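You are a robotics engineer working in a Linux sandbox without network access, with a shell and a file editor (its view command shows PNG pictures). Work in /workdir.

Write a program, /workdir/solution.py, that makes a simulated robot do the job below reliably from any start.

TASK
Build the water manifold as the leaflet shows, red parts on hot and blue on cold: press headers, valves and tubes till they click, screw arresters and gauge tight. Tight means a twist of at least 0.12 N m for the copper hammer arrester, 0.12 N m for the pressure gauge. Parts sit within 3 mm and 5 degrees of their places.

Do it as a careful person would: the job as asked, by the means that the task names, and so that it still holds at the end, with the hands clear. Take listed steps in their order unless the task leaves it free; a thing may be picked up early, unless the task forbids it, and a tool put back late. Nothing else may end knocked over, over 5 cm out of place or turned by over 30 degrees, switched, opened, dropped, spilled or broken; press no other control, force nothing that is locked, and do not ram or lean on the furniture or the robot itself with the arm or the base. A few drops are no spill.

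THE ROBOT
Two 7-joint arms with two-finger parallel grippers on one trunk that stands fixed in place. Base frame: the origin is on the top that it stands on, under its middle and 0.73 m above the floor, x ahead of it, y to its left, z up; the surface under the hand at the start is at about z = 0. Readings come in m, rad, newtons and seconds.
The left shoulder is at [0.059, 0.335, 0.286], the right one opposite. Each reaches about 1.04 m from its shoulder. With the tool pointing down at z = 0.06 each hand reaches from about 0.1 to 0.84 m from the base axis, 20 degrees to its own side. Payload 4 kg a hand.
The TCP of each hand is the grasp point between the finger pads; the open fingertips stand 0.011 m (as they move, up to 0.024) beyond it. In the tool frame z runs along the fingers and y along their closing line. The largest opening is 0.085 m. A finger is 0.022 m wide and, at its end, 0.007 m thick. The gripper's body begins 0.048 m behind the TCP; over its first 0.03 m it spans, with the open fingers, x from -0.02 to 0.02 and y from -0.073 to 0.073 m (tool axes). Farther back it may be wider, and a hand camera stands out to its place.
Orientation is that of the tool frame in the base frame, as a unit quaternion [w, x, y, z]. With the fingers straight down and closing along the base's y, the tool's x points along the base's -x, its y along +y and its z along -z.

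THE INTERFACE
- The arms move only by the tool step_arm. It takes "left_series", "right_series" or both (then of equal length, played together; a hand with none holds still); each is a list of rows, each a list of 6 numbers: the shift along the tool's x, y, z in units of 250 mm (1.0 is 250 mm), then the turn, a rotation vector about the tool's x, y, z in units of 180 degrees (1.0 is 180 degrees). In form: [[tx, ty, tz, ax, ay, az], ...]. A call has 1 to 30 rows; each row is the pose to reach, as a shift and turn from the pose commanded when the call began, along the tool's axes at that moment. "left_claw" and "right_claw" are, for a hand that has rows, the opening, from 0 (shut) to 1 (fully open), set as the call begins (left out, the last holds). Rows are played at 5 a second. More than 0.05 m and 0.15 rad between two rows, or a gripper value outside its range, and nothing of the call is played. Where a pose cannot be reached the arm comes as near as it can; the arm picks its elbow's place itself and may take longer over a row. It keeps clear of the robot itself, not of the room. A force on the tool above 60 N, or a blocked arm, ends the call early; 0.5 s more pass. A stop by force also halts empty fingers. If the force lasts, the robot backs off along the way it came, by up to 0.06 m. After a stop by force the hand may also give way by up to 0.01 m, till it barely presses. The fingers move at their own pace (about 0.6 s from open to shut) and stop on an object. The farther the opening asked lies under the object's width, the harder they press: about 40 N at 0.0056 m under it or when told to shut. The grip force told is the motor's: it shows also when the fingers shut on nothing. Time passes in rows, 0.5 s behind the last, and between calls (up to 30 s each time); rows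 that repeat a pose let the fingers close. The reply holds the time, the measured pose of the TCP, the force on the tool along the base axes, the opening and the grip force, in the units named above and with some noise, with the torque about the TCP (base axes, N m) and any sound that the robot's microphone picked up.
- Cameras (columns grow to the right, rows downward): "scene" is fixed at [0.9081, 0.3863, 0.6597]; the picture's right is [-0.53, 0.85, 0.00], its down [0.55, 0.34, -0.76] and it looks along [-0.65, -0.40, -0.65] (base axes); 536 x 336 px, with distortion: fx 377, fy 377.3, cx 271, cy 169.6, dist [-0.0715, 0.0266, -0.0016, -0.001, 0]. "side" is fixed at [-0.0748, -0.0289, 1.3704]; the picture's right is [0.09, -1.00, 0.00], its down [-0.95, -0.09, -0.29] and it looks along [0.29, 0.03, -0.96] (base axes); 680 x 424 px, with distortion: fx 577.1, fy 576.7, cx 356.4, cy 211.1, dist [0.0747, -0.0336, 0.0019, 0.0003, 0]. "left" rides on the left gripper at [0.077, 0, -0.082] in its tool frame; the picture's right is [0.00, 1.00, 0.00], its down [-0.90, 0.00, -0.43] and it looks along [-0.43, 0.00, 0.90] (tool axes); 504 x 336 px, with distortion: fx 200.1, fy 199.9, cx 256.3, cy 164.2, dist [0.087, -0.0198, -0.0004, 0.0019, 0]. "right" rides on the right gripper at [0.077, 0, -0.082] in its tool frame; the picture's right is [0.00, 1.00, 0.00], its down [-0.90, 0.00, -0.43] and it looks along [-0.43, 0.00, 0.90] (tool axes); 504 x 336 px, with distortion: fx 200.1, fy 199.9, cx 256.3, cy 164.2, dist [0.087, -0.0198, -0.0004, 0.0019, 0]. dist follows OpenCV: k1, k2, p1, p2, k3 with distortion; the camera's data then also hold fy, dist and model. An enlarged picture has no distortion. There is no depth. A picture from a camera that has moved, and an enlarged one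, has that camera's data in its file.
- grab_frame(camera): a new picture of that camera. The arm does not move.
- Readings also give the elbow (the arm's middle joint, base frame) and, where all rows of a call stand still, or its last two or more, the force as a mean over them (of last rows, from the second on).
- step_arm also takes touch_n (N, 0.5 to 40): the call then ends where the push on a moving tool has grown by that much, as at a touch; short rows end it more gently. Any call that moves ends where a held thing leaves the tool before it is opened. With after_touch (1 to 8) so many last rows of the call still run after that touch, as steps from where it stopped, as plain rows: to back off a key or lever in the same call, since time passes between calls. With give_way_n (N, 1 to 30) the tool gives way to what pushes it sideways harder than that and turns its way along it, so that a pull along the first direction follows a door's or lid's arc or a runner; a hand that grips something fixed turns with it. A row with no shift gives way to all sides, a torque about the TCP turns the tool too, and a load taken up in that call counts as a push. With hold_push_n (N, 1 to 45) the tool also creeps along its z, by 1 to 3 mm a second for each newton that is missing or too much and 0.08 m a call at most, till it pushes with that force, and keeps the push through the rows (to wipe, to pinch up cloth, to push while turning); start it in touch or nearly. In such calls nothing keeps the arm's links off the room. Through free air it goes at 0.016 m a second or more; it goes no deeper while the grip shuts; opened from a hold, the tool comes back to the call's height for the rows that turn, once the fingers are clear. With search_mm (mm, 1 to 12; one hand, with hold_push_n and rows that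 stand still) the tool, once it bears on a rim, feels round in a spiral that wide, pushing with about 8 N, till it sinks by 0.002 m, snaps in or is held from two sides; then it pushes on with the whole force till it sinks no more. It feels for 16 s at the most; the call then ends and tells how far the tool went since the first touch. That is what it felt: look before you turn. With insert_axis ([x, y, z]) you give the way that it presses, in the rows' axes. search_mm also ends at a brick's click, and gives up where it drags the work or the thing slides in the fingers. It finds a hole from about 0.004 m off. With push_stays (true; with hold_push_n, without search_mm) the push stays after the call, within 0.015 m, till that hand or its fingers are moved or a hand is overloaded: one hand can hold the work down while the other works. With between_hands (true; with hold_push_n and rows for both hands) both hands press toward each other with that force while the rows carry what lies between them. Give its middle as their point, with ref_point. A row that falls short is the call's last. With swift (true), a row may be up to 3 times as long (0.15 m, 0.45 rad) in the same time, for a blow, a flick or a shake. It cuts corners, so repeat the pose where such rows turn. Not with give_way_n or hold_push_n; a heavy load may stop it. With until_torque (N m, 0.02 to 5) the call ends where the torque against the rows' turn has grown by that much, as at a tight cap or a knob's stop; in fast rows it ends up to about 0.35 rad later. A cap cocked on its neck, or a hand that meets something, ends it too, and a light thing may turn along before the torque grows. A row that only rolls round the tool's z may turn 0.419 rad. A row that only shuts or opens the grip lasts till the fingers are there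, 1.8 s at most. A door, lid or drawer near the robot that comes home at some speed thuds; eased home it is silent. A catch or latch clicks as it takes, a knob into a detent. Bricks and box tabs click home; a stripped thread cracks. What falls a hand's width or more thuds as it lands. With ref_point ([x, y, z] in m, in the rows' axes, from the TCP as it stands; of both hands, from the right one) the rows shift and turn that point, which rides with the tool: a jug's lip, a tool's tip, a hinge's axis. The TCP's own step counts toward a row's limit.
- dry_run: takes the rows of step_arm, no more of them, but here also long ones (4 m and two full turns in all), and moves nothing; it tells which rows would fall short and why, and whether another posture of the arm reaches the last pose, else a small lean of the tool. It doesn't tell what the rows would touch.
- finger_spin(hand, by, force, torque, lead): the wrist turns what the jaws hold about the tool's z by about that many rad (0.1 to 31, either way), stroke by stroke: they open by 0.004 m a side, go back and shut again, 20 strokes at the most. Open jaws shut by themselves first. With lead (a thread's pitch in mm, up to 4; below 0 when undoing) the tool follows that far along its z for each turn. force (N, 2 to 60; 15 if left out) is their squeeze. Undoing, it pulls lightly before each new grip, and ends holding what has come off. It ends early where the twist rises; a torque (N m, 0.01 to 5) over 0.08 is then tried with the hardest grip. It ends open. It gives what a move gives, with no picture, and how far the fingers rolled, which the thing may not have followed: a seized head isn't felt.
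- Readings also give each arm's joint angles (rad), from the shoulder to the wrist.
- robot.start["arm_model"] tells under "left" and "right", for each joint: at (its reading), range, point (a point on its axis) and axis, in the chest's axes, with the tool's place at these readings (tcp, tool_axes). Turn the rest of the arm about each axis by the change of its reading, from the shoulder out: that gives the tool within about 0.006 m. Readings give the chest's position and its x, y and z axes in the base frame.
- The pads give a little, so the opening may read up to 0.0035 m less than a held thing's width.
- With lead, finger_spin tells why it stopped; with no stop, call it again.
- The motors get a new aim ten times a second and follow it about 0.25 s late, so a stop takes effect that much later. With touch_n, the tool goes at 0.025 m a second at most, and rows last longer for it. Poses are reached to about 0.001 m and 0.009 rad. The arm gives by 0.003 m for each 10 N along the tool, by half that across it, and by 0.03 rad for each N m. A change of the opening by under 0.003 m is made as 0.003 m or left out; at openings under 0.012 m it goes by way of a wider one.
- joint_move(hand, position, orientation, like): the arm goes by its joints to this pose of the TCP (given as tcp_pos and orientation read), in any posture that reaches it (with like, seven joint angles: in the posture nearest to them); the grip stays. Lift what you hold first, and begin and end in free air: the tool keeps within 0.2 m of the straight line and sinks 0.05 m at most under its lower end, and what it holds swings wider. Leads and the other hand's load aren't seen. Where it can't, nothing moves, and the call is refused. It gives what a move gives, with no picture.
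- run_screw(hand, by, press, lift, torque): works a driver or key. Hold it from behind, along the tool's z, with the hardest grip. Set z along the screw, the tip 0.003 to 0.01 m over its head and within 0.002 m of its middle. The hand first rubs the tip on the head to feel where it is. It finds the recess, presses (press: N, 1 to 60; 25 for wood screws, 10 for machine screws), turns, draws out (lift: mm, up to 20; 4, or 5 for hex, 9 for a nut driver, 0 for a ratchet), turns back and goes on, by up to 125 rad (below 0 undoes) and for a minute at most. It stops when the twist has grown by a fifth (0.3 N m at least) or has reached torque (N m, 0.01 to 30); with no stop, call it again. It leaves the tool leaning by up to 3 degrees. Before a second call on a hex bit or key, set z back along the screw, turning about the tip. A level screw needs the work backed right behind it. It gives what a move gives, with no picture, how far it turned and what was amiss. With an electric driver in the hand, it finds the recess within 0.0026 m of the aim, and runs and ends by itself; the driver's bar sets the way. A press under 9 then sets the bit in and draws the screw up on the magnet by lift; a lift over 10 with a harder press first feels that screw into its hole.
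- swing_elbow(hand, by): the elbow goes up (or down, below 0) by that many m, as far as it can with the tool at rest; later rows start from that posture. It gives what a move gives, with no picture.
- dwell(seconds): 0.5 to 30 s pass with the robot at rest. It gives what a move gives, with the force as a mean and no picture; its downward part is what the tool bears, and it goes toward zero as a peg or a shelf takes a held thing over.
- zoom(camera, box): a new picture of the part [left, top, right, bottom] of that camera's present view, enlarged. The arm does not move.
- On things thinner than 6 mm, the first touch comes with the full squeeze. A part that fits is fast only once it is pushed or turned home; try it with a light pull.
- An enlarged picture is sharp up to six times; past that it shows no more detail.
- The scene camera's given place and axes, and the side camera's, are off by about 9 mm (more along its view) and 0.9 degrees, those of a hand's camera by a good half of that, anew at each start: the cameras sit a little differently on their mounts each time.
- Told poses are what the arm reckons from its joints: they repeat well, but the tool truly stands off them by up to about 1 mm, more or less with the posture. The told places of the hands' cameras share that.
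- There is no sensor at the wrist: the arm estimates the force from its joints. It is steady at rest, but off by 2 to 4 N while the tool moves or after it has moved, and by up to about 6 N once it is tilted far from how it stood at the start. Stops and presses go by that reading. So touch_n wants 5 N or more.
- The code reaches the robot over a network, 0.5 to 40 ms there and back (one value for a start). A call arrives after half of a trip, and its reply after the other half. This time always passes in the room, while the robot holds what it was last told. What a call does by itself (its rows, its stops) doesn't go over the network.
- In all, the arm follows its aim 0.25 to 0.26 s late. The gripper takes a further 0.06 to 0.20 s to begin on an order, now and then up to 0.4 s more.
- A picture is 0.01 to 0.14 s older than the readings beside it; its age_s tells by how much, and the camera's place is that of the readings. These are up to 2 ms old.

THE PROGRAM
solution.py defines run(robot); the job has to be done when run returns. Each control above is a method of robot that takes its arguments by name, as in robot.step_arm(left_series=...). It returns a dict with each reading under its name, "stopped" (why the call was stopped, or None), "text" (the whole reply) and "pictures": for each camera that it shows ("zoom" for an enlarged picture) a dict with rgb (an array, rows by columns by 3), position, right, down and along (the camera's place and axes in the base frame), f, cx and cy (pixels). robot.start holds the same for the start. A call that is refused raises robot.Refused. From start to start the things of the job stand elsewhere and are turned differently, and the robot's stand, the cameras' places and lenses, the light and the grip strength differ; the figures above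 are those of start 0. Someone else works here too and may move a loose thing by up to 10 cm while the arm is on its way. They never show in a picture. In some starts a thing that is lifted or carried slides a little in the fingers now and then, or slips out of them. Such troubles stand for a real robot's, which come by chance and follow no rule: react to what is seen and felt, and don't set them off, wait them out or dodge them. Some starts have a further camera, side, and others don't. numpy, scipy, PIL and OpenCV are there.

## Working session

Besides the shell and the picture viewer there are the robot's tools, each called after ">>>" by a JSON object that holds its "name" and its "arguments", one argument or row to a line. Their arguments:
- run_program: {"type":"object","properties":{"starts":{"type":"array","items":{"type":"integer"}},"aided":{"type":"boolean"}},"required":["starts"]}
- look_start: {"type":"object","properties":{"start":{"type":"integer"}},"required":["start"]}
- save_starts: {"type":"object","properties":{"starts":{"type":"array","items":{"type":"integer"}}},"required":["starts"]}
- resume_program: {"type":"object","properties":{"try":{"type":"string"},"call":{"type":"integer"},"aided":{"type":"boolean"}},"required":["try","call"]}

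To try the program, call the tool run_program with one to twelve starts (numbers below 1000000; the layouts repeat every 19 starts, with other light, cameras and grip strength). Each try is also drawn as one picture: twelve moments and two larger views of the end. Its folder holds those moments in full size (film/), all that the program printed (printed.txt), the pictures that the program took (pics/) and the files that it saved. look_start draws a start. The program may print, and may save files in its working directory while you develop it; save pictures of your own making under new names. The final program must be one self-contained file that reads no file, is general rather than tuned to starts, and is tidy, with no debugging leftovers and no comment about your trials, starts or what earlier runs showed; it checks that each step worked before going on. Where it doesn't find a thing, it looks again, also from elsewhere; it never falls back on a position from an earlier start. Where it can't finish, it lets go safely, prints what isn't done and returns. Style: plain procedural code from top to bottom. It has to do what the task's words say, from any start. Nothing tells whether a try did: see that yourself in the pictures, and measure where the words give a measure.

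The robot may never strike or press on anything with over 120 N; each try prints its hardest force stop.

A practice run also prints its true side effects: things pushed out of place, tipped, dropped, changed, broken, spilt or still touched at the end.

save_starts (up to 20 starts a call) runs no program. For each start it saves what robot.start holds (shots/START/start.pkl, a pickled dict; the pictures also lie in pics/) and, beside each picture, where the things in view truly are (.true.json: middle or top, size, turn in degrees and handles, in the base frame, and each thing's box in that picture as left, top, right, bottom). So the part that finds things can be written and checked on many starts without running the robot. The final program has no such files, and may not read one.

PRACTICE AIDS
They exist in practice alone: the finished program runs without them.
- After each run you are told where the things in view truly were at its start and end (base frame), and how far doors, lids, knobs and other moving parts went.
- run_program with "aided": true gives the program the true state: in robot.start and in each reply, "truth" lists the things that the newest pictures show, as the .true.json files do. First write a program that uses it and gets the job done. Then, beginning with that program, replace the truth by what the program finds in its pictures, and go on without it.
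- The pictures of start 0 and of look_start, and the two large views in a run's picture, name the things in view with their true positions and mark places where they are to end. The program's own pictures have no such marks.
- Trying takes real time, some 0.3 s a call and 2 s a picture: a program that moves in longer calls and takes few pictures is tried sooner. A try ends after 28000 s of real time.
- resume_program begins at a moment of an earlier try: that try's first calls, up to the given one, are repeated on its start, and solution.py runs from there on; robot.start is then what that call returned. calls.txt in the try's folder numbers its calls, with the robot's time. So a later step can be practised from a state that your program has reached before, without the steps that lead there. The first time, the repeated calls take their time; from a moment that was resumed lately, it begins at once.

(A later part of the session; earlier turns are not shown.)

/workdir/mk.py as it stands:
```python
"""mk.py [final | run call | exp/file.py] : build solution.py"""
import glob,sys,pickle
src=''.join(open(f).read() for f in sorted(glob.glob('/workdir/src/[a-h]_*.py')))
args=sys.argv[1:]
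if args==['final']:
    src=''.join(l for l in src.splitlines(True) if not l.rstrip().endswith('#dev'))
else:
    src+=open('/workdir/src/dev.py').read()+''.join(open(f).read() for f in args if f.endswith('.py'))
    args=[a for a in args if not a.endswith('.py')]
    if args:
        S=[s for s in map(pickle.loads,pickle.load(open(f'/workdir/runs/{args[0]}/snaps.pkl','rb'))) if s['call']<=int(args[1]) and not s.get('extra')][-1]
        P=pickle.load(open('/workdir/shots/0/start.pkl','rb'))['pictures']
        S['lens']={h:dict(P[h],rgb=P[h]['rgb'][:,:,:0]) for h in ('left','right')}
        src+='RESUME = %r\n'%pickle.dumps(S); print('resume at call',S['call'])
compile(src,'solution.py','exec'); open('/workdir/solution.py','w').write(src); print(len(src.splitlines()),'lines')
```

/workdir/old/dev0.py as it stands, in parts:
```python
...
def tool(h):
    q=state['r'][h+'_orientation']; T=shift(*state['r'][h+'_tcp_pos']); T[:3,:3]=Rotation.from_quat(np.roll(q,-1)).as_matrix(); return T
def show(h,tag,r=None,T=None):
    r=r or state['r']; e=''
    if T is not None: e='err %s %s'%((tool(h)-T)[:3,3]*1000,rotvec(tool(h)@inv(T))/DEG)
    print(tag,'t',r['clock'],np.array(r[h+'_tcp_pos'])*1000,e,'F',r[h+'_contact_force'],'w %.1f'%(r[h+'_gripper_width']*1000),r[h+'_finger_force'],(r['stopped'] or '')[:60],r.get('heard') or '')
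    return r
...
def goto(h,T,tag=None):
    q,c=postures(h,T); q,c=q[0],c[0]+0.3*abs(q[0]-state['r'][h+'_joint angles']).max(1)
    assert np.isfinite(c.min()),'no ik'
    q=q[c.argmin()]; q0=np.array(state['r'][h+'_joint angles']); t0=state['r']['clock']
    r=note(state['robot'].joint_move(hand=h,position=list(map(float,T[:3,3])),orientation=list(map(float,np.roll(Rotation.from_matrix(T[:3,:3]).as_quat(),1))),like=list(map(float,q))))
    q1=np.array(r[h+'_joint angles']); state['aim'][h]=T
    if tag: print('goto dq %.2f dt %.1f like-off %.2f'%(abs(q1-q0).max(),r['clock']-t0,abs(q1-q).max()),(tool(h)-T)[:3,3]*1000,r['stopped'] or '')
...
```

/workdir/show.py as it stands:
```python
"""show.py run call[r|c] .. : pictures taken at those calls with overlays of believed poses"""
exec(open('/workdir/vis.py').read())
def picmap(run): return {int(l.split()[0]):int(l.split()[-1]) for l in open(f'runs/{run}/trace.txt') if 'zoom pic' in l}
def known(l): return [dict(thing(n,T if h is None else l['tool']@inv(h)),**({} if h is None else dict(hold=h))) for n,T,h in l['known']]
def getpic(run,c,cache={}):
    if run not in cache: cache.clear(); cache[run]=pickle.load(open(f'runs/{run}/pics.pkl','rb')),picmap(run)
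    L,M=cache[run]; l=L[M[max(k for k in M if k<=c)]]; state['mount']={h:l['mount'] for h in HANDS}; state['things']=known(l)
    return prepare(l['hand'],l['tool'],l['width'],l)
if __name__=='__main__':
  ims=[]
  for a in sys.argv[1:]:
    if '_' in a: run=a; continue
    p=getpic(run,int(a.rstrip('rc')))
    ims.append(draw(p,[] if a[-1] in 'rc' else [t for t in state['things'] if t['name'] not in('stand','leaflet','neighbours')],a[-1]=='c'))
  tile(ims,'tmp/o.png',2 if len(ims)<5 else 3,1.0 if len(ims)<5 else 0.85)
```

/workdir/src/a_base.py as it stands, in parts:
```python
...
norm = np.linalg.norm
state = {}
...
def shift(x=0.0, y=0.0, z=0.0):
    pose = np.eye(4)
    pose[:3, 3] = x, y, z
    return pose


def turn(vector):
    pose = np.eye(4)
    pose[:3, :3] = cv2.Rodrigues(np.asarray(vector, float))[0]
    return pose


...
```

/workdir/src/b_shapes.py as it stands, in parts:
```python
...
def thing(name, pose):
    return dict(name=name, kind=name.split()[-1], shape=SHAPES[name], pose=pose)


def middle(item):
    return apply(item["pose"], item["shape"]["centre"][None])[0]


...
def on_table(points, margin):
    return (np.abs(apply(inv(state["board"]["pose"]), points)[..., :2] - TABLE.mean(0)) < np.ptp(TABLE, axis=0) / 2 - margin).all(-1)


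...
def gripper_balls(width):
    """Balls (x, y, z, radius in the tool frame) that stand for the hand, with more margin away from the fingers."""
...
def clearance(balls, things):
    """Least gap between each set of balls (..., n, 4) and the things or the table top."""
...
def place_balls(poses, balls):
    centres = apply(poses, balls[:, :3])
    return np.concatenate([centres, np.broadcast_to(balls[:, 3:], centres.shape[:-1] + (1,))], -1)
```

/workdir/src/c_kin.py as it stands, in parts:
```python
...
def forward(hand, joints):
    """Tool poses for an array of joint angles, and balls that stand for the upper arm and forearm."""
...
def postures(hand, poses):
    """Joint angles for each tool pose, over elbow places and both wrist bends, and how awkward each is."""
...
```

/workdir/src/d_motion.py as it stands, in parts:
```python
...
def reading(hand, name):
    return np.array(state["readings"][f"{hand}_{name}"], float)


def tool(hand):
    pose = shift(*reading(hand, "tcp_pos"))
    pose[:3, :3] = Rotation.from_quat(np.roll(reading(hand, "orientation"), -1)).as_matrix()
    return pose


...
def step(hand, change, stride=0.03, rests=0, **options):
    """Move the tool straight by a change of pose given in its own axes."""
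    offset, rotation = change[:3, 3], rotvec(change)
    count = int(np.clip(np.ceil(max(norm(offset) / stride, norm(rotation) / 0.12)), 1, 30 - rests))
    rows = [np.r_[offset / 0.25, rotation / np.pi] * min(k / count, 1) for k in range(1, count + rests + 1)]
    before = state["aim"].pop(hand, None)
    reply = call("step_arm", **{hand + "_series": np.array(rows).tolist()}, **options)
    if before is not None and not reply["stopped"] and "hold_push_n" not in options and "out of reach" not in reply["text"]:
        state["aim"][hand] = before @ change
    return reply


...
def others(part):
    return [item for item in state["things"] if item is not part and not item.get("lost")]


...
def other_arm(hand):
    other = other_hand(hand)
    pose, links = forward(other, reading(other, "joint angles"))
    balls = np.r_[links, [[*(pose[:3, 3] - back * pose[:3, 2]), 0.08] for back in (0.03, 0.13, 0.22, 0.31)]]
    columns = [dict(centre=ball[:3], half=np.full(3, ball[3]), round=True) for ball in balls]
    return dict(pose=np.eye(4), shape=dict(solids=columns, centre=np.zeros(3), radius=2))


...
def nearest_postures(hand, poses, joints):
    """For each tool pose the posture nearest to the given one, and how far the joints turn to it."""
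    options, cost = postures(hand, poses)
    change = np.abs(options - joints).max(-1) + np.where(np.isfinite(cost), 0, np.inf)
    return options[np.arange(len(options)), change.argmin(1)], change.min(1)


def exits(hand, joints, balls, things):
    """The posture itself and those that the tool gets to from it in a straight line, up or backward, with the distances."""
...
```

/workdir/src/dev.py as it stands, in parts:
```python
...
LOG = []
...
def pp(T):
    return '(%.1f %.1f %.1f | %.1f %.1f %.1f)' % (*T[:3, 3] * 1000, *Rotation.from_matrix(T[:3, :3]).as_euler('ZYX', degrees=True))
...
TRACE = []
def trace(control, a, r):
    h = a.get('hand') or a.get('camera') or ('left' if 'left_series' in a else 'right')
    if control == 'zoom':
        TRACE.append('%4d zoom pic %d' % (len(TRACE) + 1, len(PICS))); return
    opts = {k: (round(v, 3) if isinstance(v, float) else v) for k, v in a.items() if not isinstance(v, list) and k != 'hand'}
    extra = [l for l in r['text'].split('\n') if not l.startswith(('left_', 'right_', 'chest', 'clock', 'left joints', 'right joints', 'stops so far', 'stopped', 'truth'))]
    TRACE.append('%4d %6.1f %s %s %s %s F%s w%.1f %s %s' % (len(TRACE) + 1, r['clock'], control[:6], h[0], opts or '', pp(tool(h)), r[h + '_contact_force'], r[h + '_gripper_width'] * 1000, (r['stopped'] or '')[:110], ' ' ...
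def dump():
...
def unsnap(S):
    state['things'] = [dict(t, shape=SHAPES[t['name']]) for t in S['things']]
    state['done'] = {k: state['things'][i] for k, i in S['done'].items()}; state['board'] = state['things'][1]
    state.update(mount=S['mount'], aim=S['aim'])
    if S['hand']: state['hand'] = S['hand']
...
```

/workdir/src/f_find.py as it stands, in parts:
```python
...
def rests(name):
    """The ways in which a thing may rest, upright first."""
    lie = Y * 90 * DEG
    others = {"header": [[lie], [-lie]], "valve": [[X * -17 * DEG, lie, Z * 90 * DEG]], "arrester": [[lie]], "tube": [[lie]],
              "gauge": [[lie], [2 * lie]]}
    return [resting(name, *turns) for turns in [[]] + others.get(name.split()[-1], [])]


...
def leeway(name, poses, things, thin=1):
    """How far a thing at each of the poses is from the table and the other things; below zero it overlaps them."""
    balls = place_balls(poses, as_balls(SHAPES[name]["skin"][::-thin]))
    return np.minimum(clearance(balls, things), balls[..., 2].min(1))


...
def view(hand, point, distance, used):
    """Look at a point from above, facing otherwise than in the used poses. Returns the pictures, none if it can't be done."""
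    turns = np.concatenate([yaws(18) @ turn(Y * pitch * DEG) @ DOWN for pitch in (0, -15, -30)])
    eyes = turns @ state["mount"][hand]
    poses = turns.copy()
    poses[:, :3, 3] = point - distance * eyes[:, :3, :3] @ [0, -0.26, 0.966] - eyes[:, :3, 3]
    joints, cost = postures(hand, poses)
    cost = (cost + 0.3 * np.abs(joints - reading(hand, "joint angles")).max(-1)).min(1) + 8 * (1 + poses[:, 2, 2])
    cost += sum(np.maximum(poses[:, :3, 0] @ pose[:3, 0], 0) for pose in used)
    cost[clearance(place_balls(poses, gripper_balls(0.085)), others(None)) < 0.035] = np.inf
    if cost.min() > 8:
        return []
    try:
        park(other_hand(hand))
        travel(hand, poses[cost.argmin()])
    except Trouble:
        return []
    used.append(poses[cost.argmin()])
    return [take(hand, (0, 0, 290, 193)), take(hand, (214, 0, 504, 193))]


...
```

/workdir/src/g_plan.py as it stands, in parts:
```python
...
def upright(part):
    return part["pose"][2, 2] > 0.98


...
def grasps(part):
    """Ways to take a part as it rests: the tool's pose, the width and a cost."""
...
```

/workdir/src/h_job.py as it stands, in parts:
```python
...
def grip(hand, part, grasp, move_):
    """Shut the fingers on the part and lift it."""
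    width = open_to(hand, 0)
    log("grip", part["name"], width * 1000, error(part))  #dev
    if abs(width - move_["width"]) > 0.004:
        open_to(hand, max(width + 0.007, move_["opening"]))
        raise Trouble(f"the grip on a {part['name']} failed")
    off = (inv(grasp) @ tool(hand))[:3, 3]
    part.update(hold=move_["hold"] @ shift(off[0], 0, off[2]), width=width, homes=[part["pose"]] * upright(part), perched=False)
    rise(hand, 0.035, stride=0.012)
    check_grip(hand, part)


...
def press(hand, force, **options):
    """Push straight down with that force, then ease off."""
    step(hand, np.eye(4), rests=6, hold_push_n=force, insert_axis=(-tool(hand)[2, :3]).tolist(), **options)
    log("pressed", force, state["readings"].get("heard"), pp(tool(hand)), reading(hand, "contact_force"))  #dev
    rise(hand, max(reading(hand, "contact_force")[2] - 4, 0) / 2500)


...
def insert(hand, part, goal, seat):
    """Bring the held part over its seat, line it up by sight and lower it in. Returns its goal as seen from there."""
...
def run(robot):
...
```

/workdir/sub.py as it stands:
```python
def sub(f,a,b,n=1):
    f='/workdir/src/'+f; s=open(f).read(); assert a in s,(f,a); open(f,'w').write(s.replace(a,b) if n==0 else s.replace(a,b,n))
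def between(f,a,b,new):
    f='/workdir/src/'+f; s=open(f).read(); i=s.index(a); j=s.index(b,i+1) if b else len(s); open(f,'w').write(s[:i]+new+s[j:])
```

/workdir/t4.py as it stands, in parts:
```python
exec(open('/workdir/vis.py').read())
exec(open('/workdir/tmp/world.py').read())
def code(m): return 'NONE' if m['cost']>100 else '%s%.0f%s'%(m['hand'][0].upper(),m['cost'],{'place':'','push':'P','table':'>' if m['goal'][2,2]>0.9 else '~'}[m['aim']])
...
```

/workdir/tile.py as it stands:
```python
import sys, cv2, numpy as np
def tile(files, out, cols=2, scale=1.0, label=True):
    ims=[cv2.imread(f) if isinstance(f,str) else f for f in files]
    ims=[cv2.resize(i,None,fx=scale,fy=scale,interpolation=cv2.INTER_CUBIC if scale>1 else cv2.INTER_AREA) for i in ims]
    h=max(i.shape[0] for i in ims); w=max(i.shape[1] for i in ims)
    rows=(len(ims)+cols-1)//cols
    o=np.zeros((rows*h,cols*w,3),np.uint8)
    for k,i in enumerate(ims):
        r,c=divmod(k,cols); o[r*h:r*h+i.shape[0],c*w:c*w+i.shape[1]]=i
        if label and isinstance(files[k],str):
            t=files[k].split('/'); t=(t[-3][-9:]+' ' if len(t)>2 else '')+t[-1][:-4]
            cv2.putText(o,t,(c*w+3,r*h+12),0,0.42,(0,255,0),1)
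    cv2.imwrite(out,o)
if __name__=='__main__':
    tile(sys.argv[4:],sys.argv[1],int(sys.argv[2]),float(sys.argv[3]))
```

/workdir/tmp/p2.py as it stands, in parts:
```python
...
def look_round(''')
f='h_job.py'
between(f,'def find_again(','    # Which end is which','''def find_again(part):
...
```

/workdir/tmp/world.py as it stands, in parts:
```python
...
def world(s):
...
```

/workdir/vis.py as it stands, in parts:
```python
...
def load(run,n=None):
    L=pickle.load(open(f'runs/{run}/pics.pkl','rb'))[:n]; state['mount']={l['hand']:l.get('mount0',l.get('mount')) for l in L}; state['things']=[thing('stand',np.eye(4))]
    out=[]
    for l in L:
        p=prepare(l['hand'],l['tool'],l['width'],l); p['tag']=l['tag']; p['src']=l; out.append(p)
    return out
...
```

```bash
cd /workdir && cat tmp/world.py | head -30; grep -n "finger_spin\|finger" runs/017_start0/trace.txt | head -3 | cut -c1-300; cat > tmp/p4.py <<'E'
import sys; sys.path.insert(0,'/workdir')
from sub import *
sub('h_job.py','homes=[part["pose"]] * upright(part),','homes=[part["pose"]] if upright(part) else [],')
E
python tmp/p4.py
cat > mock.py <<'E'
"""mock.py start seed p : run the job code on a crude kinematic stand-in (catches Python errors and planning dead ends only)"""
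exec(open('/workdir/vis.py').read())
exec(open('/workdir/tmp/world.py').read())
import random
s,seed,PDROP=int(sys.argv[1]),int(sys.argv[2]),float(sys.argv[3]); rnd=random.Random(seed)
S=pickle.load(open(f'shots/{s}/start.pkl','rb')); SHOT=pickle.load(open('runs/017_start0/pics.pkl','rb'))[40]
class Robot:
    class Refused(Exception): pass
    start=S
    def __init__(s_): s_.r={k:v for k,v in S.items() if k.startswith(('left_','right_','clock'))}; s_.n=0
    def put(s_,h,T,j):
        s_.r.update({h+'_tcp_pos':list(T[:3,3]),h+'_orientation':list(np.roll(Rotation.from_matrix(T[:3,:3]).as_quat(),1)),h+'_joint angles':list(j)})
    def reply(s_,**k): s_.r['clock']+=2; return dict(dict(s_.r,stopped=None,text='',heard=None),**k)
    def slip(s_,h):
        p=[t for t in state['things'] if 'hold' in t]
        if p and s_.r[h+'_gripper_width']>0.005 and rnd.random()<PDROP:
            s_.r[h+'_gripper_width']=0.0; p[0]['dropped']=True; return 'the held thing left the tool'
    def step_arm(s_,**a):
        h='left' if 'left_series' in a else 'right'; rows=np.array(a[h+'_series']); assert len(rows)<=30
        d=np.diff(np.r_[np.zeros((1,6)),rows],axis=0); assert norm(d[:,:3],axis=1).max()*.25<=0.05 and norm(d[:,3:],axis=1).max()*np.pi<=0.15
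        T=tool(h)@shift(*rows[-1,:3]*.25)@turn(rows[-1,3:]*np.pi)
        if 'touch_n' in a and any('hold' in t for t in state['things']) and T[2,3]<tool(h)[2,3]-0.01: T[2,3]+=0.008
        (j,),(c,)=nearest_postures(h,T,reading(h,'joint angles')); assert np.isfinite(c),'out of reach'; s_.put(h,T,j)
        if h+'_claw' in a:
            s_.r[h+'_gripper_width']=a[h+'_claw']*.085 or (CUR.get('width',0) if not any('hold' in t for t in state['things']) and CUR.get('gripping') else 0); return s_.reply()
        return s_.reply(heard='snap' if a.get('hold_push_n',0)>20 and rnd.random()<0.8 else None,stopped=None if len(a)>1 else s_.slip(h))
    def joint_move(s_,hand,position,orientation,like):
        T=shift(*position); T[:3,:3]=Rotation.from_quat(np.roll(orientation,-1)).as_matrix(); s_.put(hand,T,like); return s_.reply(stopped=s_.slip(hand))
    def zoom(s_,camera,box): return dict(pictures=dict(zoom=dict(rgb=SHOT['rgb'],f=SHOT['f'],cx=SHOT['cx'],cy=SHOT['cy'])),stopped=None,text='')
    def finger_spin(s_,hand,**a): s_.r[hand+'_gripper_width']+=0.008; return s_.reply(stopped='the twist reached the torque asked')
    def dwell(s_,**a): return s_.reply()
CUR={}; keep=lambda *a:0; dump=lambda:0
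_grip,_fit,_measure,_recognise=grip,fit,measure,recognise
def grip(hand,part,grasp,m):
    CUR.update(width=m['width'],gripping=True)
    try: _grip(hand,part,grasp,m)
    finally: CUR['gripping']=False
def fit(items,pictures,*a,**k):
    P=[i['pose'] for i in items]; M=dict(state['mount']); _fit(items,pictures[:1],*a,**dict(k,reaches=(1,))); state['mount']=M
    for i,p in zip(items,P): i['pose']=p.copy()
    return [0.9]*len(items)
def measure(hand,part):
    _measure(hand,part); part['pose']=part['pose']@turn(Z*rnd.choice([0,0,0.1])*(part['kind']=='valve' and not part['loose'])); return True
def recognise(part,pictures,spots,least):
    if rnd.random()<0.3: return None
    for _ in range(300):
        T=shift(*rnd.choice(spots))@turn(Z*rnd.random()*6.28)@rnd.choice(rests(part['name'])[1:])
        if leeway(part['name'],T[None],others(part))[0]>-0.0005 and on_table(T[:3,3][None],0.04)[0]: return dict(thing(part['name'],T),rating=rnd.random())
def survey():
    things=state['things']; saved=dict(state); world(s); saved.update(things=state['things'],board=state['board']); state.update(saved)
t0=time.time(); run(Robot())
print(s,len(TRACE),'calls',len(state['done'])-1,'done','%.0fs'%(time.time()-t0)); open(f'tmp/mock{s}.txt','w').write('\n'.join(LOG))
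E
(python mock.py 0 1 0.03 2>&1 | tail -12 | cut -c1-200 &  python mock.py 15 2 0.03 2>&1 | tail -12 | cut -c1-200; wait)
```

```text
SIDEFLIP={}
def world(s):
    T=truth(s); yb=[t['centre'][1] for t in T if t['name']=='red tube'][0]-0.315
    B=thing('board',shift(0.285,yb)); state['board']=B
    W=[thing('stand',np.eye(4)),B,thing('leaflet',B['pose']@LEAFLET_PLACE),thing('neighbours',B['pose'])]
    for c,y in (('red',0.315),('blue',-0.315)):
        W.append(thing('rack',shift(0.3,yb+y))); W+=[dict(thing(c+' tube',shift(0.3+x/1000,yb+y,0.006)),loose=True) for x in RACK_SLOTS]
    for t in T:
        n=t['name']; c=np.array(t['centre']); a=t['yaw']*DEG
        if 'tube' in n: continue
        if 'header' in n:
            name=('red' if 'hot' in n else 'blue')+' header'
            R=rests(name)[0] if c[2]>0.02 else rests(name)[1+SIDEFLIP.get(s,0)]
            pose=turn(Z*(a+np.pi/2))@R
        elif 'valve' in n:
            name=n.split()[0]+' valve'; pose=rests(name)[1]; h=pose[:3,0]; pose=turn(Z*(a-np.arctan2(h[1],h[0])))@pose
        elif 'gauge' in n: name='gauge'; pose=np.eye(4)
        else: name='arrester'; pose=np.eye(4) if c[2]>0.03 else turn(Z*a)@rests(name)[1]
        it=dict(thing(name,pose),loose=True); m=middle(it); it['pose']=shift(*(c-m)[:2])@pose; W.append(it)
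    state['things']=W; return B['pose']
141: 141  362.2 finger l {'by': 25, 'force': 15, 'torque': 0.2, 'lead': 2} (328.2 -82.8 102.5 | 109.4 -0.2 -179.3) F[-0.7, -0.6, 0.7] w71.1  fingers rolled: 17.977 strokes: 6
142: 142  385.7 finger l {'by': 25, 'force': 15, 'torque': 0.2, 'lead': 2} (328.0 -82.9 102.6 | -56.4 0.4 179.7) F[0.2, 0.0, -0.1] w71.7 the twist at the wrist rose to the torque asked for fingers rolled: 0.559 strokes: 2
173: 173  503.1 finger l {'by': 25, 'force': 15, 'torque': 0.2, 'lead': 2} (327.9 -28.5 152.7 | 89.8 0.4 -179.4) F[-0.8, 0.0, 0.8] w40.9  fingers rolled: 16.755 strokes: 6
  File "src/d_motion.py", line 46, in rise
    return move(hand, shift(z=height) @ aim(hand), **options)
  File "src/d_motion.py", line 42, in move
    return step(hand, inv(aim(hand)) @ pose, **options)
  File "src/d_motion.py", line 35, in step
    reply = call("step_arm", **{hand + "_series": np.array(rows).tolist()}, **options)
  File "src/d_motion.py", line 7, in call
    reply = getattr(state["robot"], control)(**arguments)
  File "/workdir/mock.py", line 23, in step_arm
    (j,),(c,)=nearest_postures(h,T,reading(h,'joint angles')); assert np.isfinite(c),'out of reach'; s_.put(h,T,j)
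                                                                      ~~~~~~~~~~~^^^
AssertionError: out of reach
Trying again: a red header slipped out of the fingers
Trying again: the left arm was stopped on its way: the held thing left the tool
Not done: no red header can be taken
0 59 calls 1 done 39s
```

```bash
cd /workdir && tail -8 tmp/mock0.txt | cut -c1-200; sed -i "s/assert np.isfinite(c),'out of reach'; s_.put(h,T,j)/s_.put(h,T,j if np.isfinite(c) else (print('OUT OF REACH',h,pp(T),LOG[-1][:150]),reading(h,'joint angles'))[1])/" mock.py; (python mock.py 0 3 0.03 2>&1 | tail -12 | cut -c1-250 &  python mock.py 15 2 0.03 2>&1 | tail -12 | cut -c1-250; wait)
```

```text
  26   46.0 grip red header 30.000 
  27   48.0 TROUBLE a red header slipped out of the fingers
  37   56.0 found again red header False (439.2 -66.0 15.3 | -18.3 -90.0 0.0) 
  37   56.0 move red header table left 5.190 (395.9 -22.7 30.9 | 161.7 20.0 180.0) -> (45.0 157.0 0.0 | -60.0 0.0 0.0)
  40   60.0 measure red header 0.900 0.066 (0.0 -0.0 0.0 | -0.0 0.0 0.0) 
  43   66.0 grip red header 18.500 
  49   78.0 TROUBLE the left arm was stopped on its way: the held thing left the tool
  59   86.0 found again red header False (26.9 106.1 15.3 | -131.4 90.0 0.0) 
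Trying again: the right arm was stopped on its way: the held thing left the tool
Trying again: a blue tube slipped out of the fingers
Trying again: the left arm was stopped on its way: the held thing left the tool
Trying again: the left arm was stopped on its way: the held thing left the tool
Not done: no blue tube can be taken
0 668 calls 13 done 306s
Trying again: the right arm was stopped on its way: the held thing left the tool
OUT OF REACH right (328.0 317.0 196.6 | -75.0 0.0 -180.0)   82  148.0 TROUBLE the right arm was stopped on its way: the held thing left the tool
Trying again: the left arm was stopped on its way: the held thing left the tool
Trying again: a blue valve slipped out of the fingers
Trying again: a red valve slipped out of the fingers
Trying again: the left arm was stopped on its way: the held thing left the tool
Trying again: the left hand met something on its way
Trying again: the left hand met something on its way
Trying again: a blue tube slipped out of the fingers
15 1129 calls 17 done 357s
```

```bash
cd /workdir && tail -7 tmp/mock0.txt | cut -c1-200; python mk.py
```

```text
 655 1114.0 grip blue tube 16.000 
 660 1122.0 hold [0.9  0.8  0.65] (0.0 0.0 0.0 | 0.0 0.0 0.0) 
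 660 1122.0 seat blue valve 0.900 (0.0 0.0 0.0 | 0.0 0.0 0.0) 
 662 1124.0 line up [0.9 0.9] [0. 0.] [0. 0.]
 664 1128.0 touch blue tube (-0.0 0.0 1.2 | 0.0 0.0 0.0)
 665 1130.0 pressed 30 snap (328.0 82.0 167.9 | 120.0 0.0 180.0) [0. 0. 0.]
 668 1136.0 fastened blue tube True 
1753 lines
```

>>> {"name": "run_program", "arguments": {
  "starts": [0,2,4,6,9,15],
  "aided": true
}}

```text
start 0: the program ran to its end; ended at 1364 s after 543 calls; force stops 0; side effects: none; picture: runs/019_start0/film.png
truly, at the start (base frame, m): hot water header middle [0.403, 0.028, 0.026], turned -85.0 degrees; cold water header middle [0.464, -0.006, 0.026], turned -91.0 degrees; copper hammer arrester middle [0.442, 0.195, 0.014], turned 163.0 degrees; copper hammer arrester middle [0.459, -0.339, 0.014], turned 33.0 degrees; pressure gauge middle [0.466, -0.203, 0.024], turned -47.0 degrees; blue handled valve middle [0.147, -0.116, 0.011], turned 0.0 degrees; blue handled valve middle [0.302, -0.165, 0.012], turned 56.0 degrees; blue handled valve middle [0.324, -0.369, 0.011], turned -10.0 degrees; red handled valve middle [0.127, 0.04, 0.011], turned 13.0 degrees; red handled valve middle [0.341, 0.262, 0.011], turned 71.0 degrees; red handled valve middle [0.497, 0.296, 0.011], turned -77.0 degrees; red tube middle [0.24, 0.342, 0.051], turned -90.0 degrees; red tube middle [0.3, 0.342, 0.051], turned -90.0 degrees; red tube middle [0.36, 0.342, 0.051], turned -90.0 degrees; blue tube middle [0.24, -0.288, 0.051], turned -90.0 degrees; blue tube middle [0.3, -0.288, 0.051], turned -90.0 degrees
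truly, at the end (base frame, m): hot water header middle [0.242, 0.027, 0.044], turned -90.0 degrees; cold water header middle [0.328, 0.027, 0.044], turned -90.0 degrees; copper hammer arrester middle [0.328, -0.028, 0.102], turned -148.0 degrees; copper hammer arrester middle [0.242, -0.056, 0.102], turned 123.0 degrees; pressure gauge middle [0.328, -0.083, 0.076], turned -17.0 degrees; blue handled valve middle [0.322, 0.082, 0.082], turned -89.0 degrees; blue handled valve middle [0.322, 0.027, 0.082], turned -91.0 degrees; blue handled valve middle [0.322, 0.137, 0.082], turned -91.0 degrees; red handled valve middle [0.236, -0.001, 0.082], turned -90.0 degrees; red handled valve middle [0.236, 0.054, 0.082], turned -89.0 degrees; red handled valve middle [0.236, 0.109, 0.082], turned -88.0 degrees; red tube middle [0.242, -0.001, 0.139], turned -150.0 degrees; red tube middle [0.242, 0.054, 0.139], turned -180.0 degrees; red tube middle [0.242, 0.109, 0.139], turned -120.0 degrees; blue tube middle [0.328, 0.137, 0.139], turned 0.0 degrees; blue tube middle [0.328, 0.027, 0.139], turned -120.0 degrees

start 2: the program ran to its end; ended at 755 s after 156 calls; force stops 0; side effects: none; picture: runs/019_start2/film.png
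truly, at the start (base frame, m): hot water header middle [0.425, 0.054, 0.026], turned -88.0 degrees; cold water header middle [0.481, 0.037, 0.026], turned -91.0 degrees; copper hammer arrester middle [0.314, 0.217, 0.014], turned 12.0 degrees; copper hammer arrester middle [0.477, -0.142, 0.05], turned 101.0 degrees; pressure gauge middle [0.556, -0.267, 0.024], turned -177.0 degrees; blue handled valve middle [0.438, -0.295, 0.011], turned -6.0 degrees; blue handled valve middle [0.436, -0.192, 0.011], turned 12.0 degrees; blue handled valve middle [0.211, -0.415, 0.011], turned -43.0 degrees; red handled valve middle [0.416, 0.238, 0.011], turned 82.0 degrees; red handled valve middle [0.179, 0.117, 0.012], turned -35.0 degrees; red handled valve middle [0.544, 0.322, 0.011], turned -130.0 degrees; red tube middle [0.24, 0.342, 0.051], turned -90.0 degrees; red tube middle [0.3, 0.342, 0.051], turned -90.0 degrees; red tube middle [0.36, 0.342, 0.051], turned -90.0 degrees; blue tube middle [0.24, -0.288, 0.051], turned -90.0 degrees; blue tube middle [0.3, -0.288, 0.051], turned -90.0 degrees
truly, at the end (base frame, m): hot water header middle [0.242, 0.027, 0.044], turned -90.0 degrees; cold water header middle [0.328, 0.027, 0.044], turned -90.0 degrees; copper hammer arrester middle [0.314, 0.217, 0.014], turned 12.0 degrees; copper hammer arrester middle [0.477, -0.142, 0.05], turned 101.0 degrees; pressure gauge middle [0.328, -0.083, 0.076], turned -133.0 degrees; blue handled valve middle [0.438, -0.295, 0.011], turned -6.0 degrees; blue handled valve middle [0.436, -0.192, 0.011], turned 12.0 degrees; blue handled valve middle [0.211, -0.415, 0.011], turned -43.0 degrees; red handled valve middle [0.416, 0.238, 0.011], turned 82.0 degrees; red handled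 valve middle [0.179, 0.117, 0.012], turned -35.0 degrees; red handled valve middle [0.544, 0.322, 0.011], turned -130.0 degrees; red tube middle [0.24, 0.342, 0.051], turned -90.0 degrees; red tube middle [0.3, 0.342, 0.051], turned -90.0 degrees; red tube middle [0.36, 0.342, 0.051], turned -90.0 degrees; blue tube middle [0.24, -0.288, 0.051], turned -90.0 degrees; blue tube middle [0.3, -0.288, 0.051], turned -90.0 degrees
Trying again: no clear way for the right arm
Trying again: no clear way for the right arm
Trying again: no clear way for the right arm
Trying again: no clear way for the right arm
Trying again: no clear way for the right arm
Trying again: no clear way for the right arm
Trying again: no clear way for the right arm
Trying again: no clear way for the right arm
Trying again: no clear way for the right arm
Trying again: no clear way for the right arm
Trying again: no clear way for the right arm
Trying again: no clear way for the right arm
Trying again: no clear way for the right arm
Trying again: no clear way for the right arm
Trying again: no clear way for the right arm
Trying again: no clear way for the right arm
Trying again: no clear way for the right arm
Trying again: no clear way for the right arm
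Trying again: no clear way for the right arm
Trying again: no clear way for the right arm
Trying again: no clear way for the right arm
Trying again: no clear way for the right arm
Trying again: no clear way for the right arm
Trying again: no clear way for the right arm
Trying again: no clear way for the right arm
Not done: a arrester could not be mounted

start 4: the program ran to its end; ended at 1638 s after 671 calls; force stops 0; side effects: none; picture: runs/019_start4/film.png
truly, at the start (base frame, m): hot water header middle [0.405, 0.165, 0.015], turned 90.0 degrees; cold water header middle [0.471, 0.027, 0.026], turned -90.0 degrees; copper hammer arrester middle [0.565, 0.324, 0.014], turned 162.0 degrees; copper hammer arrester middle [0.265, -0.35, 0.014], turned -12.0 degrees; pressure gauge middle [0.509, -0.355, 0.024], turned 130.0 degrees; blue handled valve middle [0.172, -0.054, 0.011], turned -72.0 degrees; blue handled valve middle [0.048, -0.106, 0.011], turned -110.0 degrees; blue handled valve middle [0.304, -0.165, 0.012], turned 47.0 degrees; red handled valve middle [0.189, 0.353, 0.012], turned 5.0 degrees; red handled valve middle [0.149, 0.153, 0.011], turned 90.0 degrees; red handled valve middle [0.119, 0.237, 0.011], turned 4.0 degrees; red tube middle [0.24, 0.342, 0.051], turned -90.0 degrees; red tube middle [0.3, 0.342, 0.051], turned -90.0 degrees; red tube middle [0.36, 0.342, 0.051], turned -90.0 degrees; blue tube middle [0.24, -0.288, 0.051], turned -90.0 degrees; blue tube middle [0.3, -0.288, 0.051], turned -90.0 degrees
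truly, at the end (base frame, m): hot water header middle [0.242, 0.027, 0.044], turned -90.0 degrees; cold water header middle [0.328, 0.027, 0.044], turned -90.0 degrees; copper hammer arrester middle [0.242, -0.056, 0.102], turned 4.0 degrees; copper hammer arrester middle [0.328, -0.028, 0.102], turned 6.0 degrees; pressure gauge middle [0.328, -0.083, 0.076], turned -144.0 degrees; blue handled valve middle [0.322, 0.027, 0.082], turned -90.0 degrees; blue handled valve middle [0.322, 0.137, 0.082], turned -89.0 degrees; blue handled valve middle [0.322, 0.082, 0.082], turned -91.0 degrees; red handled valve middle [0.236, 0.109, 0.082], turned -89.0 degrees; red handled valve middle [0.236, -0.001, 0.082], turned -89.0 degrees; red handled valve middle [0.236, 0.054, 0.082], turned -90.0 degrees; red tube middle [0.242, -0.001, 0.139], turned -150.0 degrees; red tube middle [0.242, 0.054, 0.139], turned 179.0 degrees; red tube middle [0.242, 0.109, 0.139], turned -180.0 degrees; blue tube middle [0.328, 0.137, 0.139], turned -30.0 degrees; blue tube middle [0.328, 0.027, 0.139], turned -121.0 degrees

start 6: the program did not end by itself; ended at 988 s after 375 calls; force stops 0; side effects: none; picture: runs/019_start6/film.png
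truly, at the start (base frame, m): hot water header middle [0.408, 0.037, 0.026], turned -89.0 degrees; cold water header middle [0.456, 0.093, 0.026], turned -90.0 degrees; copper hammer arrester middle [0.266, 0.317, 0.014], turned 156.0 degrees; copper hammer arrester middle [0.475, -0.268, 0.014], turned 147.0 degrees; pressure gauge middle [0.296, -0.103, 0.024], turned -159.0 degrees; blue handled valve middle [0.462, -0.136, 0.011], turned -176.0 degrees; blue handled valve middle [0.311, -0.183, 0.011], turned 76.0 degrees; blue handled valve middle [0.171, -0.057, 0.011], turned 155.0 degrees; red handled valve middle [0.049, 0.195, 0.011], turned 177.0 degrees; red handled valve middle [0.371, 0.306, 0.011], turned 28.0 degrees; red handled valve middle [0.151, 0.266, 0.011], turned 15.0 degrees; red tube middle [0.24, 0.392, 0.051], turned -90.0 degrees; red tube middle [0.3, 0.392, 0.051], turned -90.0 degrees; red tube middle [0.36, 0.392, 0.051], turned -90.0 degrees; blue tube middle [0.24, -0.238, 0.051], turned -90.0 degrees; blue tube middle [0.3, -0.238, 0.051], turned -90.0 degrees
truly, at the end (base frame, m): hot water header middle [0.242, 0.077, 0.044], turned -90.0 degrees; cold water header middle [0.328, 0.077, 0.044], turned -90.0 degrees; copper hammer arrester middle [0.328, 0.022, 0.102], turned 124.0 degrees; copper hammer arrester middle [0.492, -0.248, 0.05], turned 92.0 degrees; pressure gauge middle [0.328, -0.033, 0.076], turned -169.0 degrees; blue handled valve middle [0.462, -0.136, 0.011], turned -176.0 degrees; blue handled valve middle [0.311, -0.183, 0.011], turned 76.0 degrees; blue handled valve middle [0.171, -0.057, 0.011], turned 155.0 degrees; red handled valve middle [0.049, 0.195, 0.011], turned 177.0 degrees; red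 handled valve middle [0.371, 0.306, 0.011], turned 28.0 degrees; red handled valve middle [0.151, 0.266, 0.011], turned 15.0 degrees; red tube middle [0.24, 0.392, 0.051], turned -90.0 degrees; red tube middle [0.3, 0.392, 0.051], turned -90.0 degrees; red tube middle [0.36, 0.392, 0.051], turned -90.0 degrees; blue tube middle [0.24, -0.238, 0.051], turned -90.0 degrees; blue tube middle [0.3, -0.238, 0.051], turned -90.0 degrees
Trying again: a arrester slipped out of the fingers

start 9: the program ran to its end; ended at 600 s after 180 calls; force stops 0; side effects: none; picture: runs/019_start9/film.png
truly, at the start (base frame, m): hot water header middle [0.39, 0.024, 0.026], turned -85.0 degrees; cold water header middle [0.471, 0.027, 0.026], turned -90.0 degrees; copper hammer arrester middle [0.322, 0.242, 0.014], turned 151.0 degrees; copper hammer arrester middle [0.352, -0.248, 0.014], turned 2.0 degrees; pressure gauge middle [0.444, -0.32, 0.024], turned 58.0 degrees; blue handled valve middle [0.27, -0.37, 0.011], turned -155.0 degrees; blue handled valve middle [0.374, -0.162, 0.013], turned 70.0 degrees; blue handled valve middle [0.214, -0.199, 0.011], turned 32.0 degrees; red handled valve middle [0.179, 0.324, 0.011], turned 70.0 degrees; red handled valve middle [0.141, 0.182, 0.011], turned -156.0 degrees; red handled valve middle [0.446, 0.335, 0.011], turned -32.0 degrees; red tube middle [0.24, 0.342, 0.051], turned -90.0 degrees; red tube middle [0.3, 0.342, 0.051], turned -90.0 degrees; red tube middle [0.36, 0.342, 0.051], turned -90.0 degrees; blue tube middle [0.24, -0.288, 0.051], turned -90.0 degrees; blue tube middle [0.3, -0.288, 0.051], turned -90.0 degrees
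truly, at the end (base frame, m): hot water header middle [0.242, 0.027, 0.044], turned -90.0 degrees; cold water header middle [0.328, 0.027, 0.044], turned -90.0 degrees; copper hammer arrester middle [0.328, -0.028, 0.102], turned -147.0 degrees; copper hammer arrester middle [0.352, -0.248, 0.014], turned 2.0 degrees; pressure gauge middle [0.328, -0.083, 0.076], turned 91.0 degrees; blue handled valve middle [0.27, -0.37, 0.011], turned -155.0 degrees; blue handled valve middle [0.374, -0.162, 0.013], turned 70.0 degrees; blue handled valve middle [0.214, -0.199, 0.011], turned 32.0 degrees; red handled valve middle [0.179, 0.324, 0.011], turned 70.0 degrees; red handled valve middle [0.141, 0.182, 0.011], turned -156.0 degrees; red handled valve middle [0.446, 0.335, 0.011], turned -32.0 degrees; red tube middle [0.24, 0.342, 0.051], turned -90.0 degrees; red tube middle [0.3, 0.342, 0.051], turned -90.0 degrees; red tube middle [0.36, 0.342, 0.051], turned -90.0 degrees; blue tube middle [0.24, -0.288, 0.051], turned -90.0 degrees; blue tube middle [0.3, -0.288, 0.051], turned -90.0 degrees
Not done: no arrester can be taken

start 15: the program ran to its end; ended at 1521 s after 598 calls; force stops 0; side effects: none; picture: runs/019_start15/film.png
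truly, at the start (base frame, m): hot water header middle [0.407, 0.577, 0.015], turned -88.0 degrees; cold water header middle [0.487, 0.407, 0.026], turned -88.0 degrees; copper hammer arrester middle [0.477, 0.676, 0.014], turned -105.0 degrees; copper hammer arrester middle [0.347, 0.234, 0.014], turned -170.0 degrees; pressure gauge middle [0.1, 0.111, 0.024], turned 56.0 degrees; blue handled valve middle [0.143, 0.32, 0.011], turned 165.0 degrees; blue handled valve middle [0.096, 0.221, 0.011], turned -110.0 degrees; blue handled valve middle [0.464, 0.12, 0.011], turned -141.0 degrees; red handled valve middle [0.126, 0.479, 0.011], turned 20.0 degrees; red handled valve middle [0.172, 0.585, 0.011], turned 72.0 degrees; red handled valve middle [0.097, 0.691, 0.011], turned 25.0 degrees; red tube middle [0.24, 0.742, 0.051], turned -90.0 degrees; red tube middle [0.3, 0.742, 0.051], turned -90.0 degrees; red tube middle [0.36, 0.742, 0.051], turned -90.0 degrees; blue tube middle [0.24, 0.112, 0.051], turned -90.0 degrees; blue tube middle [0.3, 0.112, 0.051], turned -90.0 degrees
truly, at the end (base frame, m): hot water header middle [0.242, 0.427, 0.044], turned -90.0 degrees; cold water header middle [0.328, 0.427, 0.044], turned -90.0 degrees; copper hammer arrester middle [0.242, 0.344, 0.102], turned 4.0 degrees; copper hammer arrester middle [0.328, 0.372, 0.102], turned -147.0 degrees; pressure gauge middle [0.328, 0.317, 0.076], turned -41.0 degrees; blue handled valve middle [0.322, 0.427, 0.082], turned -90.0 degrees; blue handled valve middle [0.322, 0.482, 0.082], turned -89.0 degrees; blue handled valve middle [0.322, 0.537, 0.082], turned -90.0 degrees; red handled valve middle [0.236, 0.455, 0.082], turned -90.0 degrees; red handled valve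 middle [0.236, 0.399, 0.082], turned -89.0 degrees; red handled valve middle [0.236, 0.509, 0.082], turned -90.0 degrees; red tube middle [0.242, 0.399, 0.139], turned -60.0 degrees; red tube middle [0.242, 0.454, 0.139], turned -60.0 degrees; red tube middle [0.242, 0.509, 0.139], turned -60.0 degrees; blue tube middle [0.328, 0.537, 0.139], turned 28.0 degrees; blue tube middle [0.328, 0.482, 0.139], turned -91.0 degrees
```

```bash
cd /workdir; ls runs/019_start6; tail -3 runs/019_start6/calls.txt | cut -c1-200; cat runs/019_start6/printed.txt | tail -5; echo; grep -E "found|survey" runs/019_start9/log.txt | cut -c1-250 | grep -E "arrester|survey"; echo;  grep -vE "found " runs/019_start2/log.txt | sed -n '22,32p' | cut -c1-200; free -m
```

```text
calls.txt
film
film.png
pics
printed.txt
solution.py
373 987.9 s zoom
374 988.0 s zoom
375 988.0 s zoom
Trying again: a arrester slipped out of the fingers

  44   75.8 found arrester 0.594 (277.3 266.6 13.4 | -94.8 90.0 -67.3) [  0.75   0.79 547.  ]
  44   75.8 found arrester 0.450 (399.5 -244.6 13.5 | -176.7 90.0 -2.9) [  0.72   0.63 664.  ]
  44   75.8 survey (285.2 28.5 -0.0 | -0.1 0.0 -0.0) ['(75.4 -0.9 -88.3 | 89.7 -0.1 -25.7)', '(71.0 -1.0 -85.0 | 89.9 0.5 -24.4)'] {'red rack': 0, 'blue rack': 0, 'arrester': 0, 'blue header': 1, 'red header': 1, 'red valve': 0, 'blue valve': 2, 'gau
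  83  179.0 survey (284.3 27.1 -0.0 | -0.1 0.0 -0.0) ['(75.3 -0.8 -88.1 | 89.8 -0.2 -25.7)', '(76.5 0.1 -85.3 | 89.9 -0.2 -25.8)'] {'red rack': 0, 'blue rack': 0, 'arrester': 0, 'blue header': 0, 'red header': 0, 'red valve': 0, 'blue valve': 0, 'gau

 126  276.8 move gauge place right 0.140 (557.1 -267.0 49.5 | -55.6 -0.0 -180.0) -> (328.7 -83.6 52.1 | 60.0 0.0 -0.0)
 130  285.3 measure gauge 0.618 0.506 (-0.8 1.0 0.0 | -8.7 0.0 0.0) E[0.0 0.7 0.1 y-177 t0 z[0, 48]]
 133  289.6 grip gauge 48.400 E[-1.0 0.7 0.1 y-177 t0 z[0, 48]]
 138  299.2 hold [0.79 0.82 0.68] (-0.0 -0.0 0.7 | -0.0 0.0 0.0) E[-1.3 -0.1 0.8 y-137 t1 z[84, 133]]
 138  299.2 seat blue header 0.839 (-1.1 1.0 0.0 | -0.0 0.0 -0.0) E[-0.3 0.3 -0.5 y-90 t0 z[18, 69]]
 140  301.4 touch gauge (-0.9 0.3 5.9 | 0.0 0.2 -0.1)
 141  366.4 spin None 15.533 (328.3 -83.7 103.6 | 174.8 0.4 179.4)
 142  413.2 spin the twist at the wrist rose to the torque asked for 3.159 (328.4 -83.2 103.8 | -166.3 0.5 179.9)
 144  415.4 fastened gauge True E[-0.4 0.4 0.1 y-133 t0 z[52, 100]]
 144  415.4 move arrester place right 0.146 (477.2 -142.5 99.2 | -19.5 -0.0 180.0) -> (327.6 -27.6 52.0 | 29.9 0.0 -0.0)
 145  417.1 TROUBLE no clear way for the right arm
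               total        used        free      shared  buff/cache   available
Mem:            3984         351        3530          13         325        3632
Swap:              0           0           0
```

View /workdir/runs/019_start0/film.png

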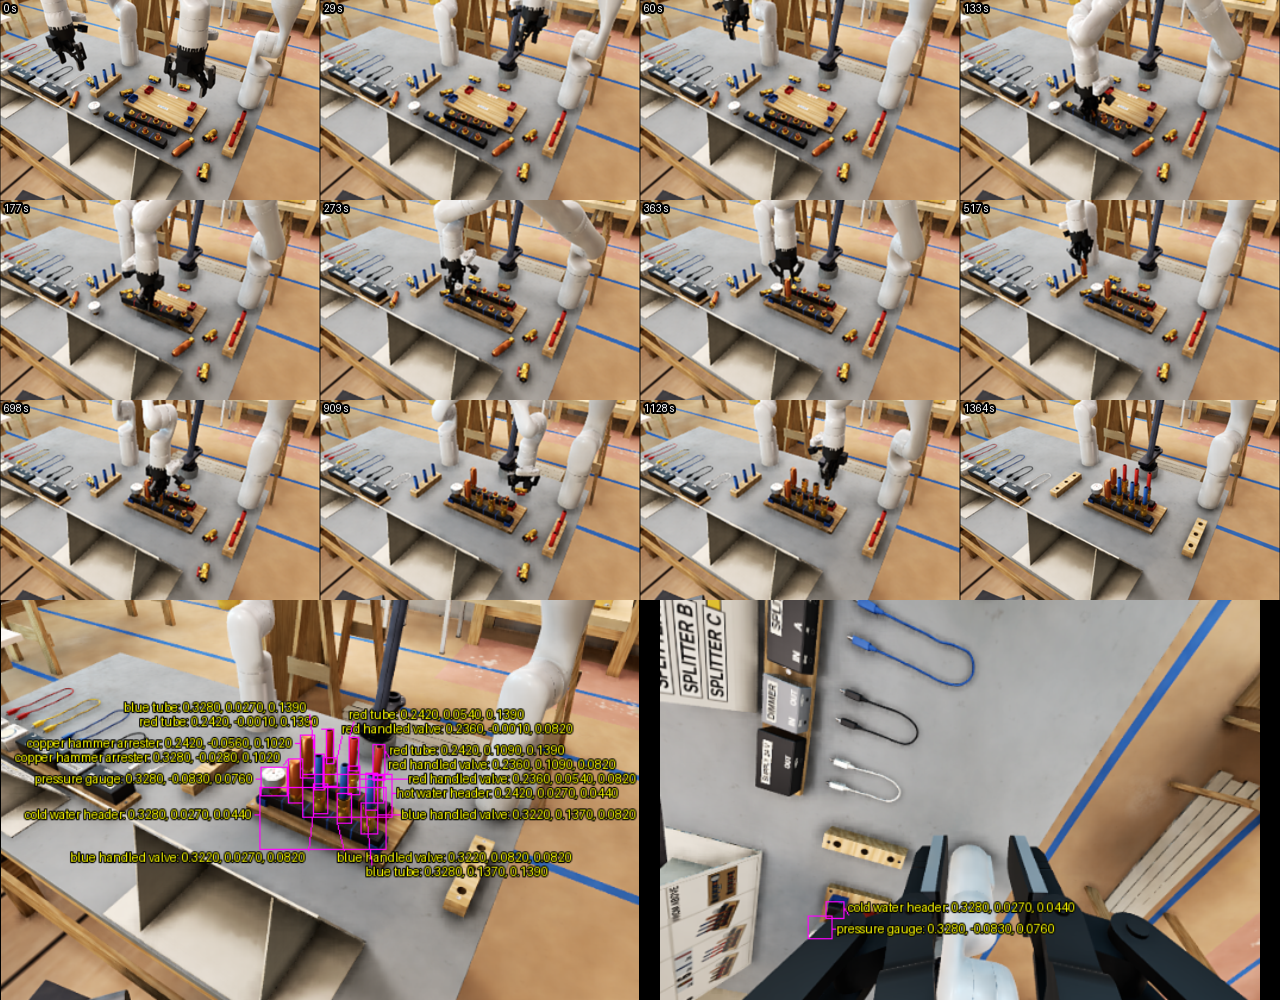

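```bash
cd /workdir && cat > tmp/d4.py <<'E'
exec(open('/workdir/show.py').read().split("if __name__")[0])
SN=[pickle.loads(s) for s in pickle.load(open('runs/019_start2/snaps.pkl','rb'))]
S=[s for s in SN if s.get('extra')][0]; unsnap(S); state['readings']=S['readings']; E=S['extra']; hand=E['hand']
print(pp(tool(hand)),reading(hand,'joint angles'),reading(hand,'gripper_width'),pp(E['pose']),pp(E['then']))
balls=gripper_balls(reading(hand,'gripper_width')); things=others(None)+[other_arm(hand)]
options,cost=postures(hand,np.array([E['pose'],E['then']])); cost=cost.sum(0); k=cost.argmin(); print(np.sort(cost)[:6],options[0,k])
start,goal=reading(hand,'joint angles'),options[0,k]
for j in (start,goal):
    T,L=forward(hand,j); print([round(d,2) for d,_ in exits(hand,j,balls,things)],[(t.get('name'),round(1000*clearance(place_balls(T[None],balls),[t])[0],1),round(1000*clearance(L[None],[t])[0],1)) for t in things if min(clearance(place_balls(T[None],balls),[t])[0],clearance(L[None],[t])[0])<0.03])
SN=[pickle.loads(s) for s in pickle.load(open('runs/019_start9/snaps.pkl','rb'))]
S=SN[-1]; unsnap(S); state['readings']=S['readings']
for t in state['things']: print(t['name'],np.round(middle(t)*1000),end='; ')
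part=[t for t in state['things'] if t['name']=='arrester' and t['loose']][0]
for planner in (plan_standing,plan_shifting,plan_pushing,plan_fetching):
    m=planner(part,state['board']['pose']@shift(-0.043,-0.08,0.052)); print(planner.__name__,m['cost'])
W=grasps(part); g=np.array([clearance(place_balls(w[0][None],gripper_balls(w[1]+0.007)),others(part))[0] for w in W]); print(len(W),np.sort(g)[-5:]*1000)
E
python tmp/d4.py; grep -E "move arrester" runs/017_start9/log.txt | cut -c1-160
```

```text
(328.4 -83.2 142.1 | -166.3 0.5 179.9) [ 1.592  1.321  1.99   2.058 -1.152  1.801 -2.335] 0.0413 (477.2 -142.5 142.1 | -19.5 -0.0 180.0) (477.2 -142.5 99.2 | -19.5 -0.0 180.0)
[0.036 0.095 0.261 0.416 0.688 0.914] [ 0.522  0.53   0.151  1.724 -0.098  0.895 -0.671]
[0.0, 0.02, 0.05, 0.09, 0.14, 0.2, 0.28] [('stand', np.float64(50.0), np.float64(-46.9)), ('gauge', np.float64(19.5), np.float64(50.0))]
[0.0, 0.02, 0.05, 0.09, 0.14, 0.2, 0.28] [('stand', np.float64(50.0), np.float64(-4.6)), ('arrester', np.float64(21.4), np.float64(50.0))]
stand [-89.   0. 450.]; board [284.  27.  17.]; leaflet [620.  26. 118.]; neighbours [ 481. -670.  135.]; rack [299. 342.  13.]; rack [ 300. -288.   13.]; arrester [328. -28. 102.]; red valve [140. 182.  11.]; red valve [445. 334.  11.]; red valve [178. 324.  11.]; arrester [ 352. -257.   13.]; blue valve [ 374. -162.   11.]; red header [241.  27.  44.]; blue valve [ 270. -370.   11.]; blue valve [ 214. -198.   11.]; gauge [328. -82.  76.]; blue header [328.  27.  43.]; red tube [239. 342.  51.]; red tube [299. 342.  51.]; red tube [359. 342.  51.]; blue tube [ 240. -288.   51.]; blue tube [ 300. -288.   51.]; blue tube [ 360. -288.   51.]; plan_standing inf
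plan_shifting inf
plan_pushing inf
plan_fetching inf
308 [-5.063 -5.063 -4.801 -4.801 -4.489]
  38   62.5 move arrester push right 13.036 (287.9 -240.8 43.0 | -178.4 0.0 -160.0) -> (437.6 -244.9 13.5 | 143.8 90.0 -37.8)
 105  294.6 move arrester table right 7.377 (406.9 -249.5 27.5 | 0.2 0.0 180.0) -> (541.4 -310.2 13.5 | 123.1 90.0 -37.1)
 120  315.1 move arrester table right 2.158 (332.3 236.0 28.6 | -28.9 20.0 180.0) -> (435.1 216.7 -0.0 | 0.0 0.0 0.0)
 137  359.5 move arrester place right 0.329 (435.1 216.7 99.1 | -0.0 0.0 180.0) -> (327.9 -27.1 52.0 | -30.0 -0.0 -0.0)
 154  482.1 move arrester table right 2.283 (478.6 -287.6 28.6 | -19.8 -30.0 180.0) -> (494.6 -293.4 0.0 | -80.0 0.0 0.0)
 169  509.1 move arrester place right 0.204 (494.6 -293.4 99.1 | -20.0 0.0 180.0) -> (241.8 -55.6 52.0 | -60.1 -0.0 -0.0)
```

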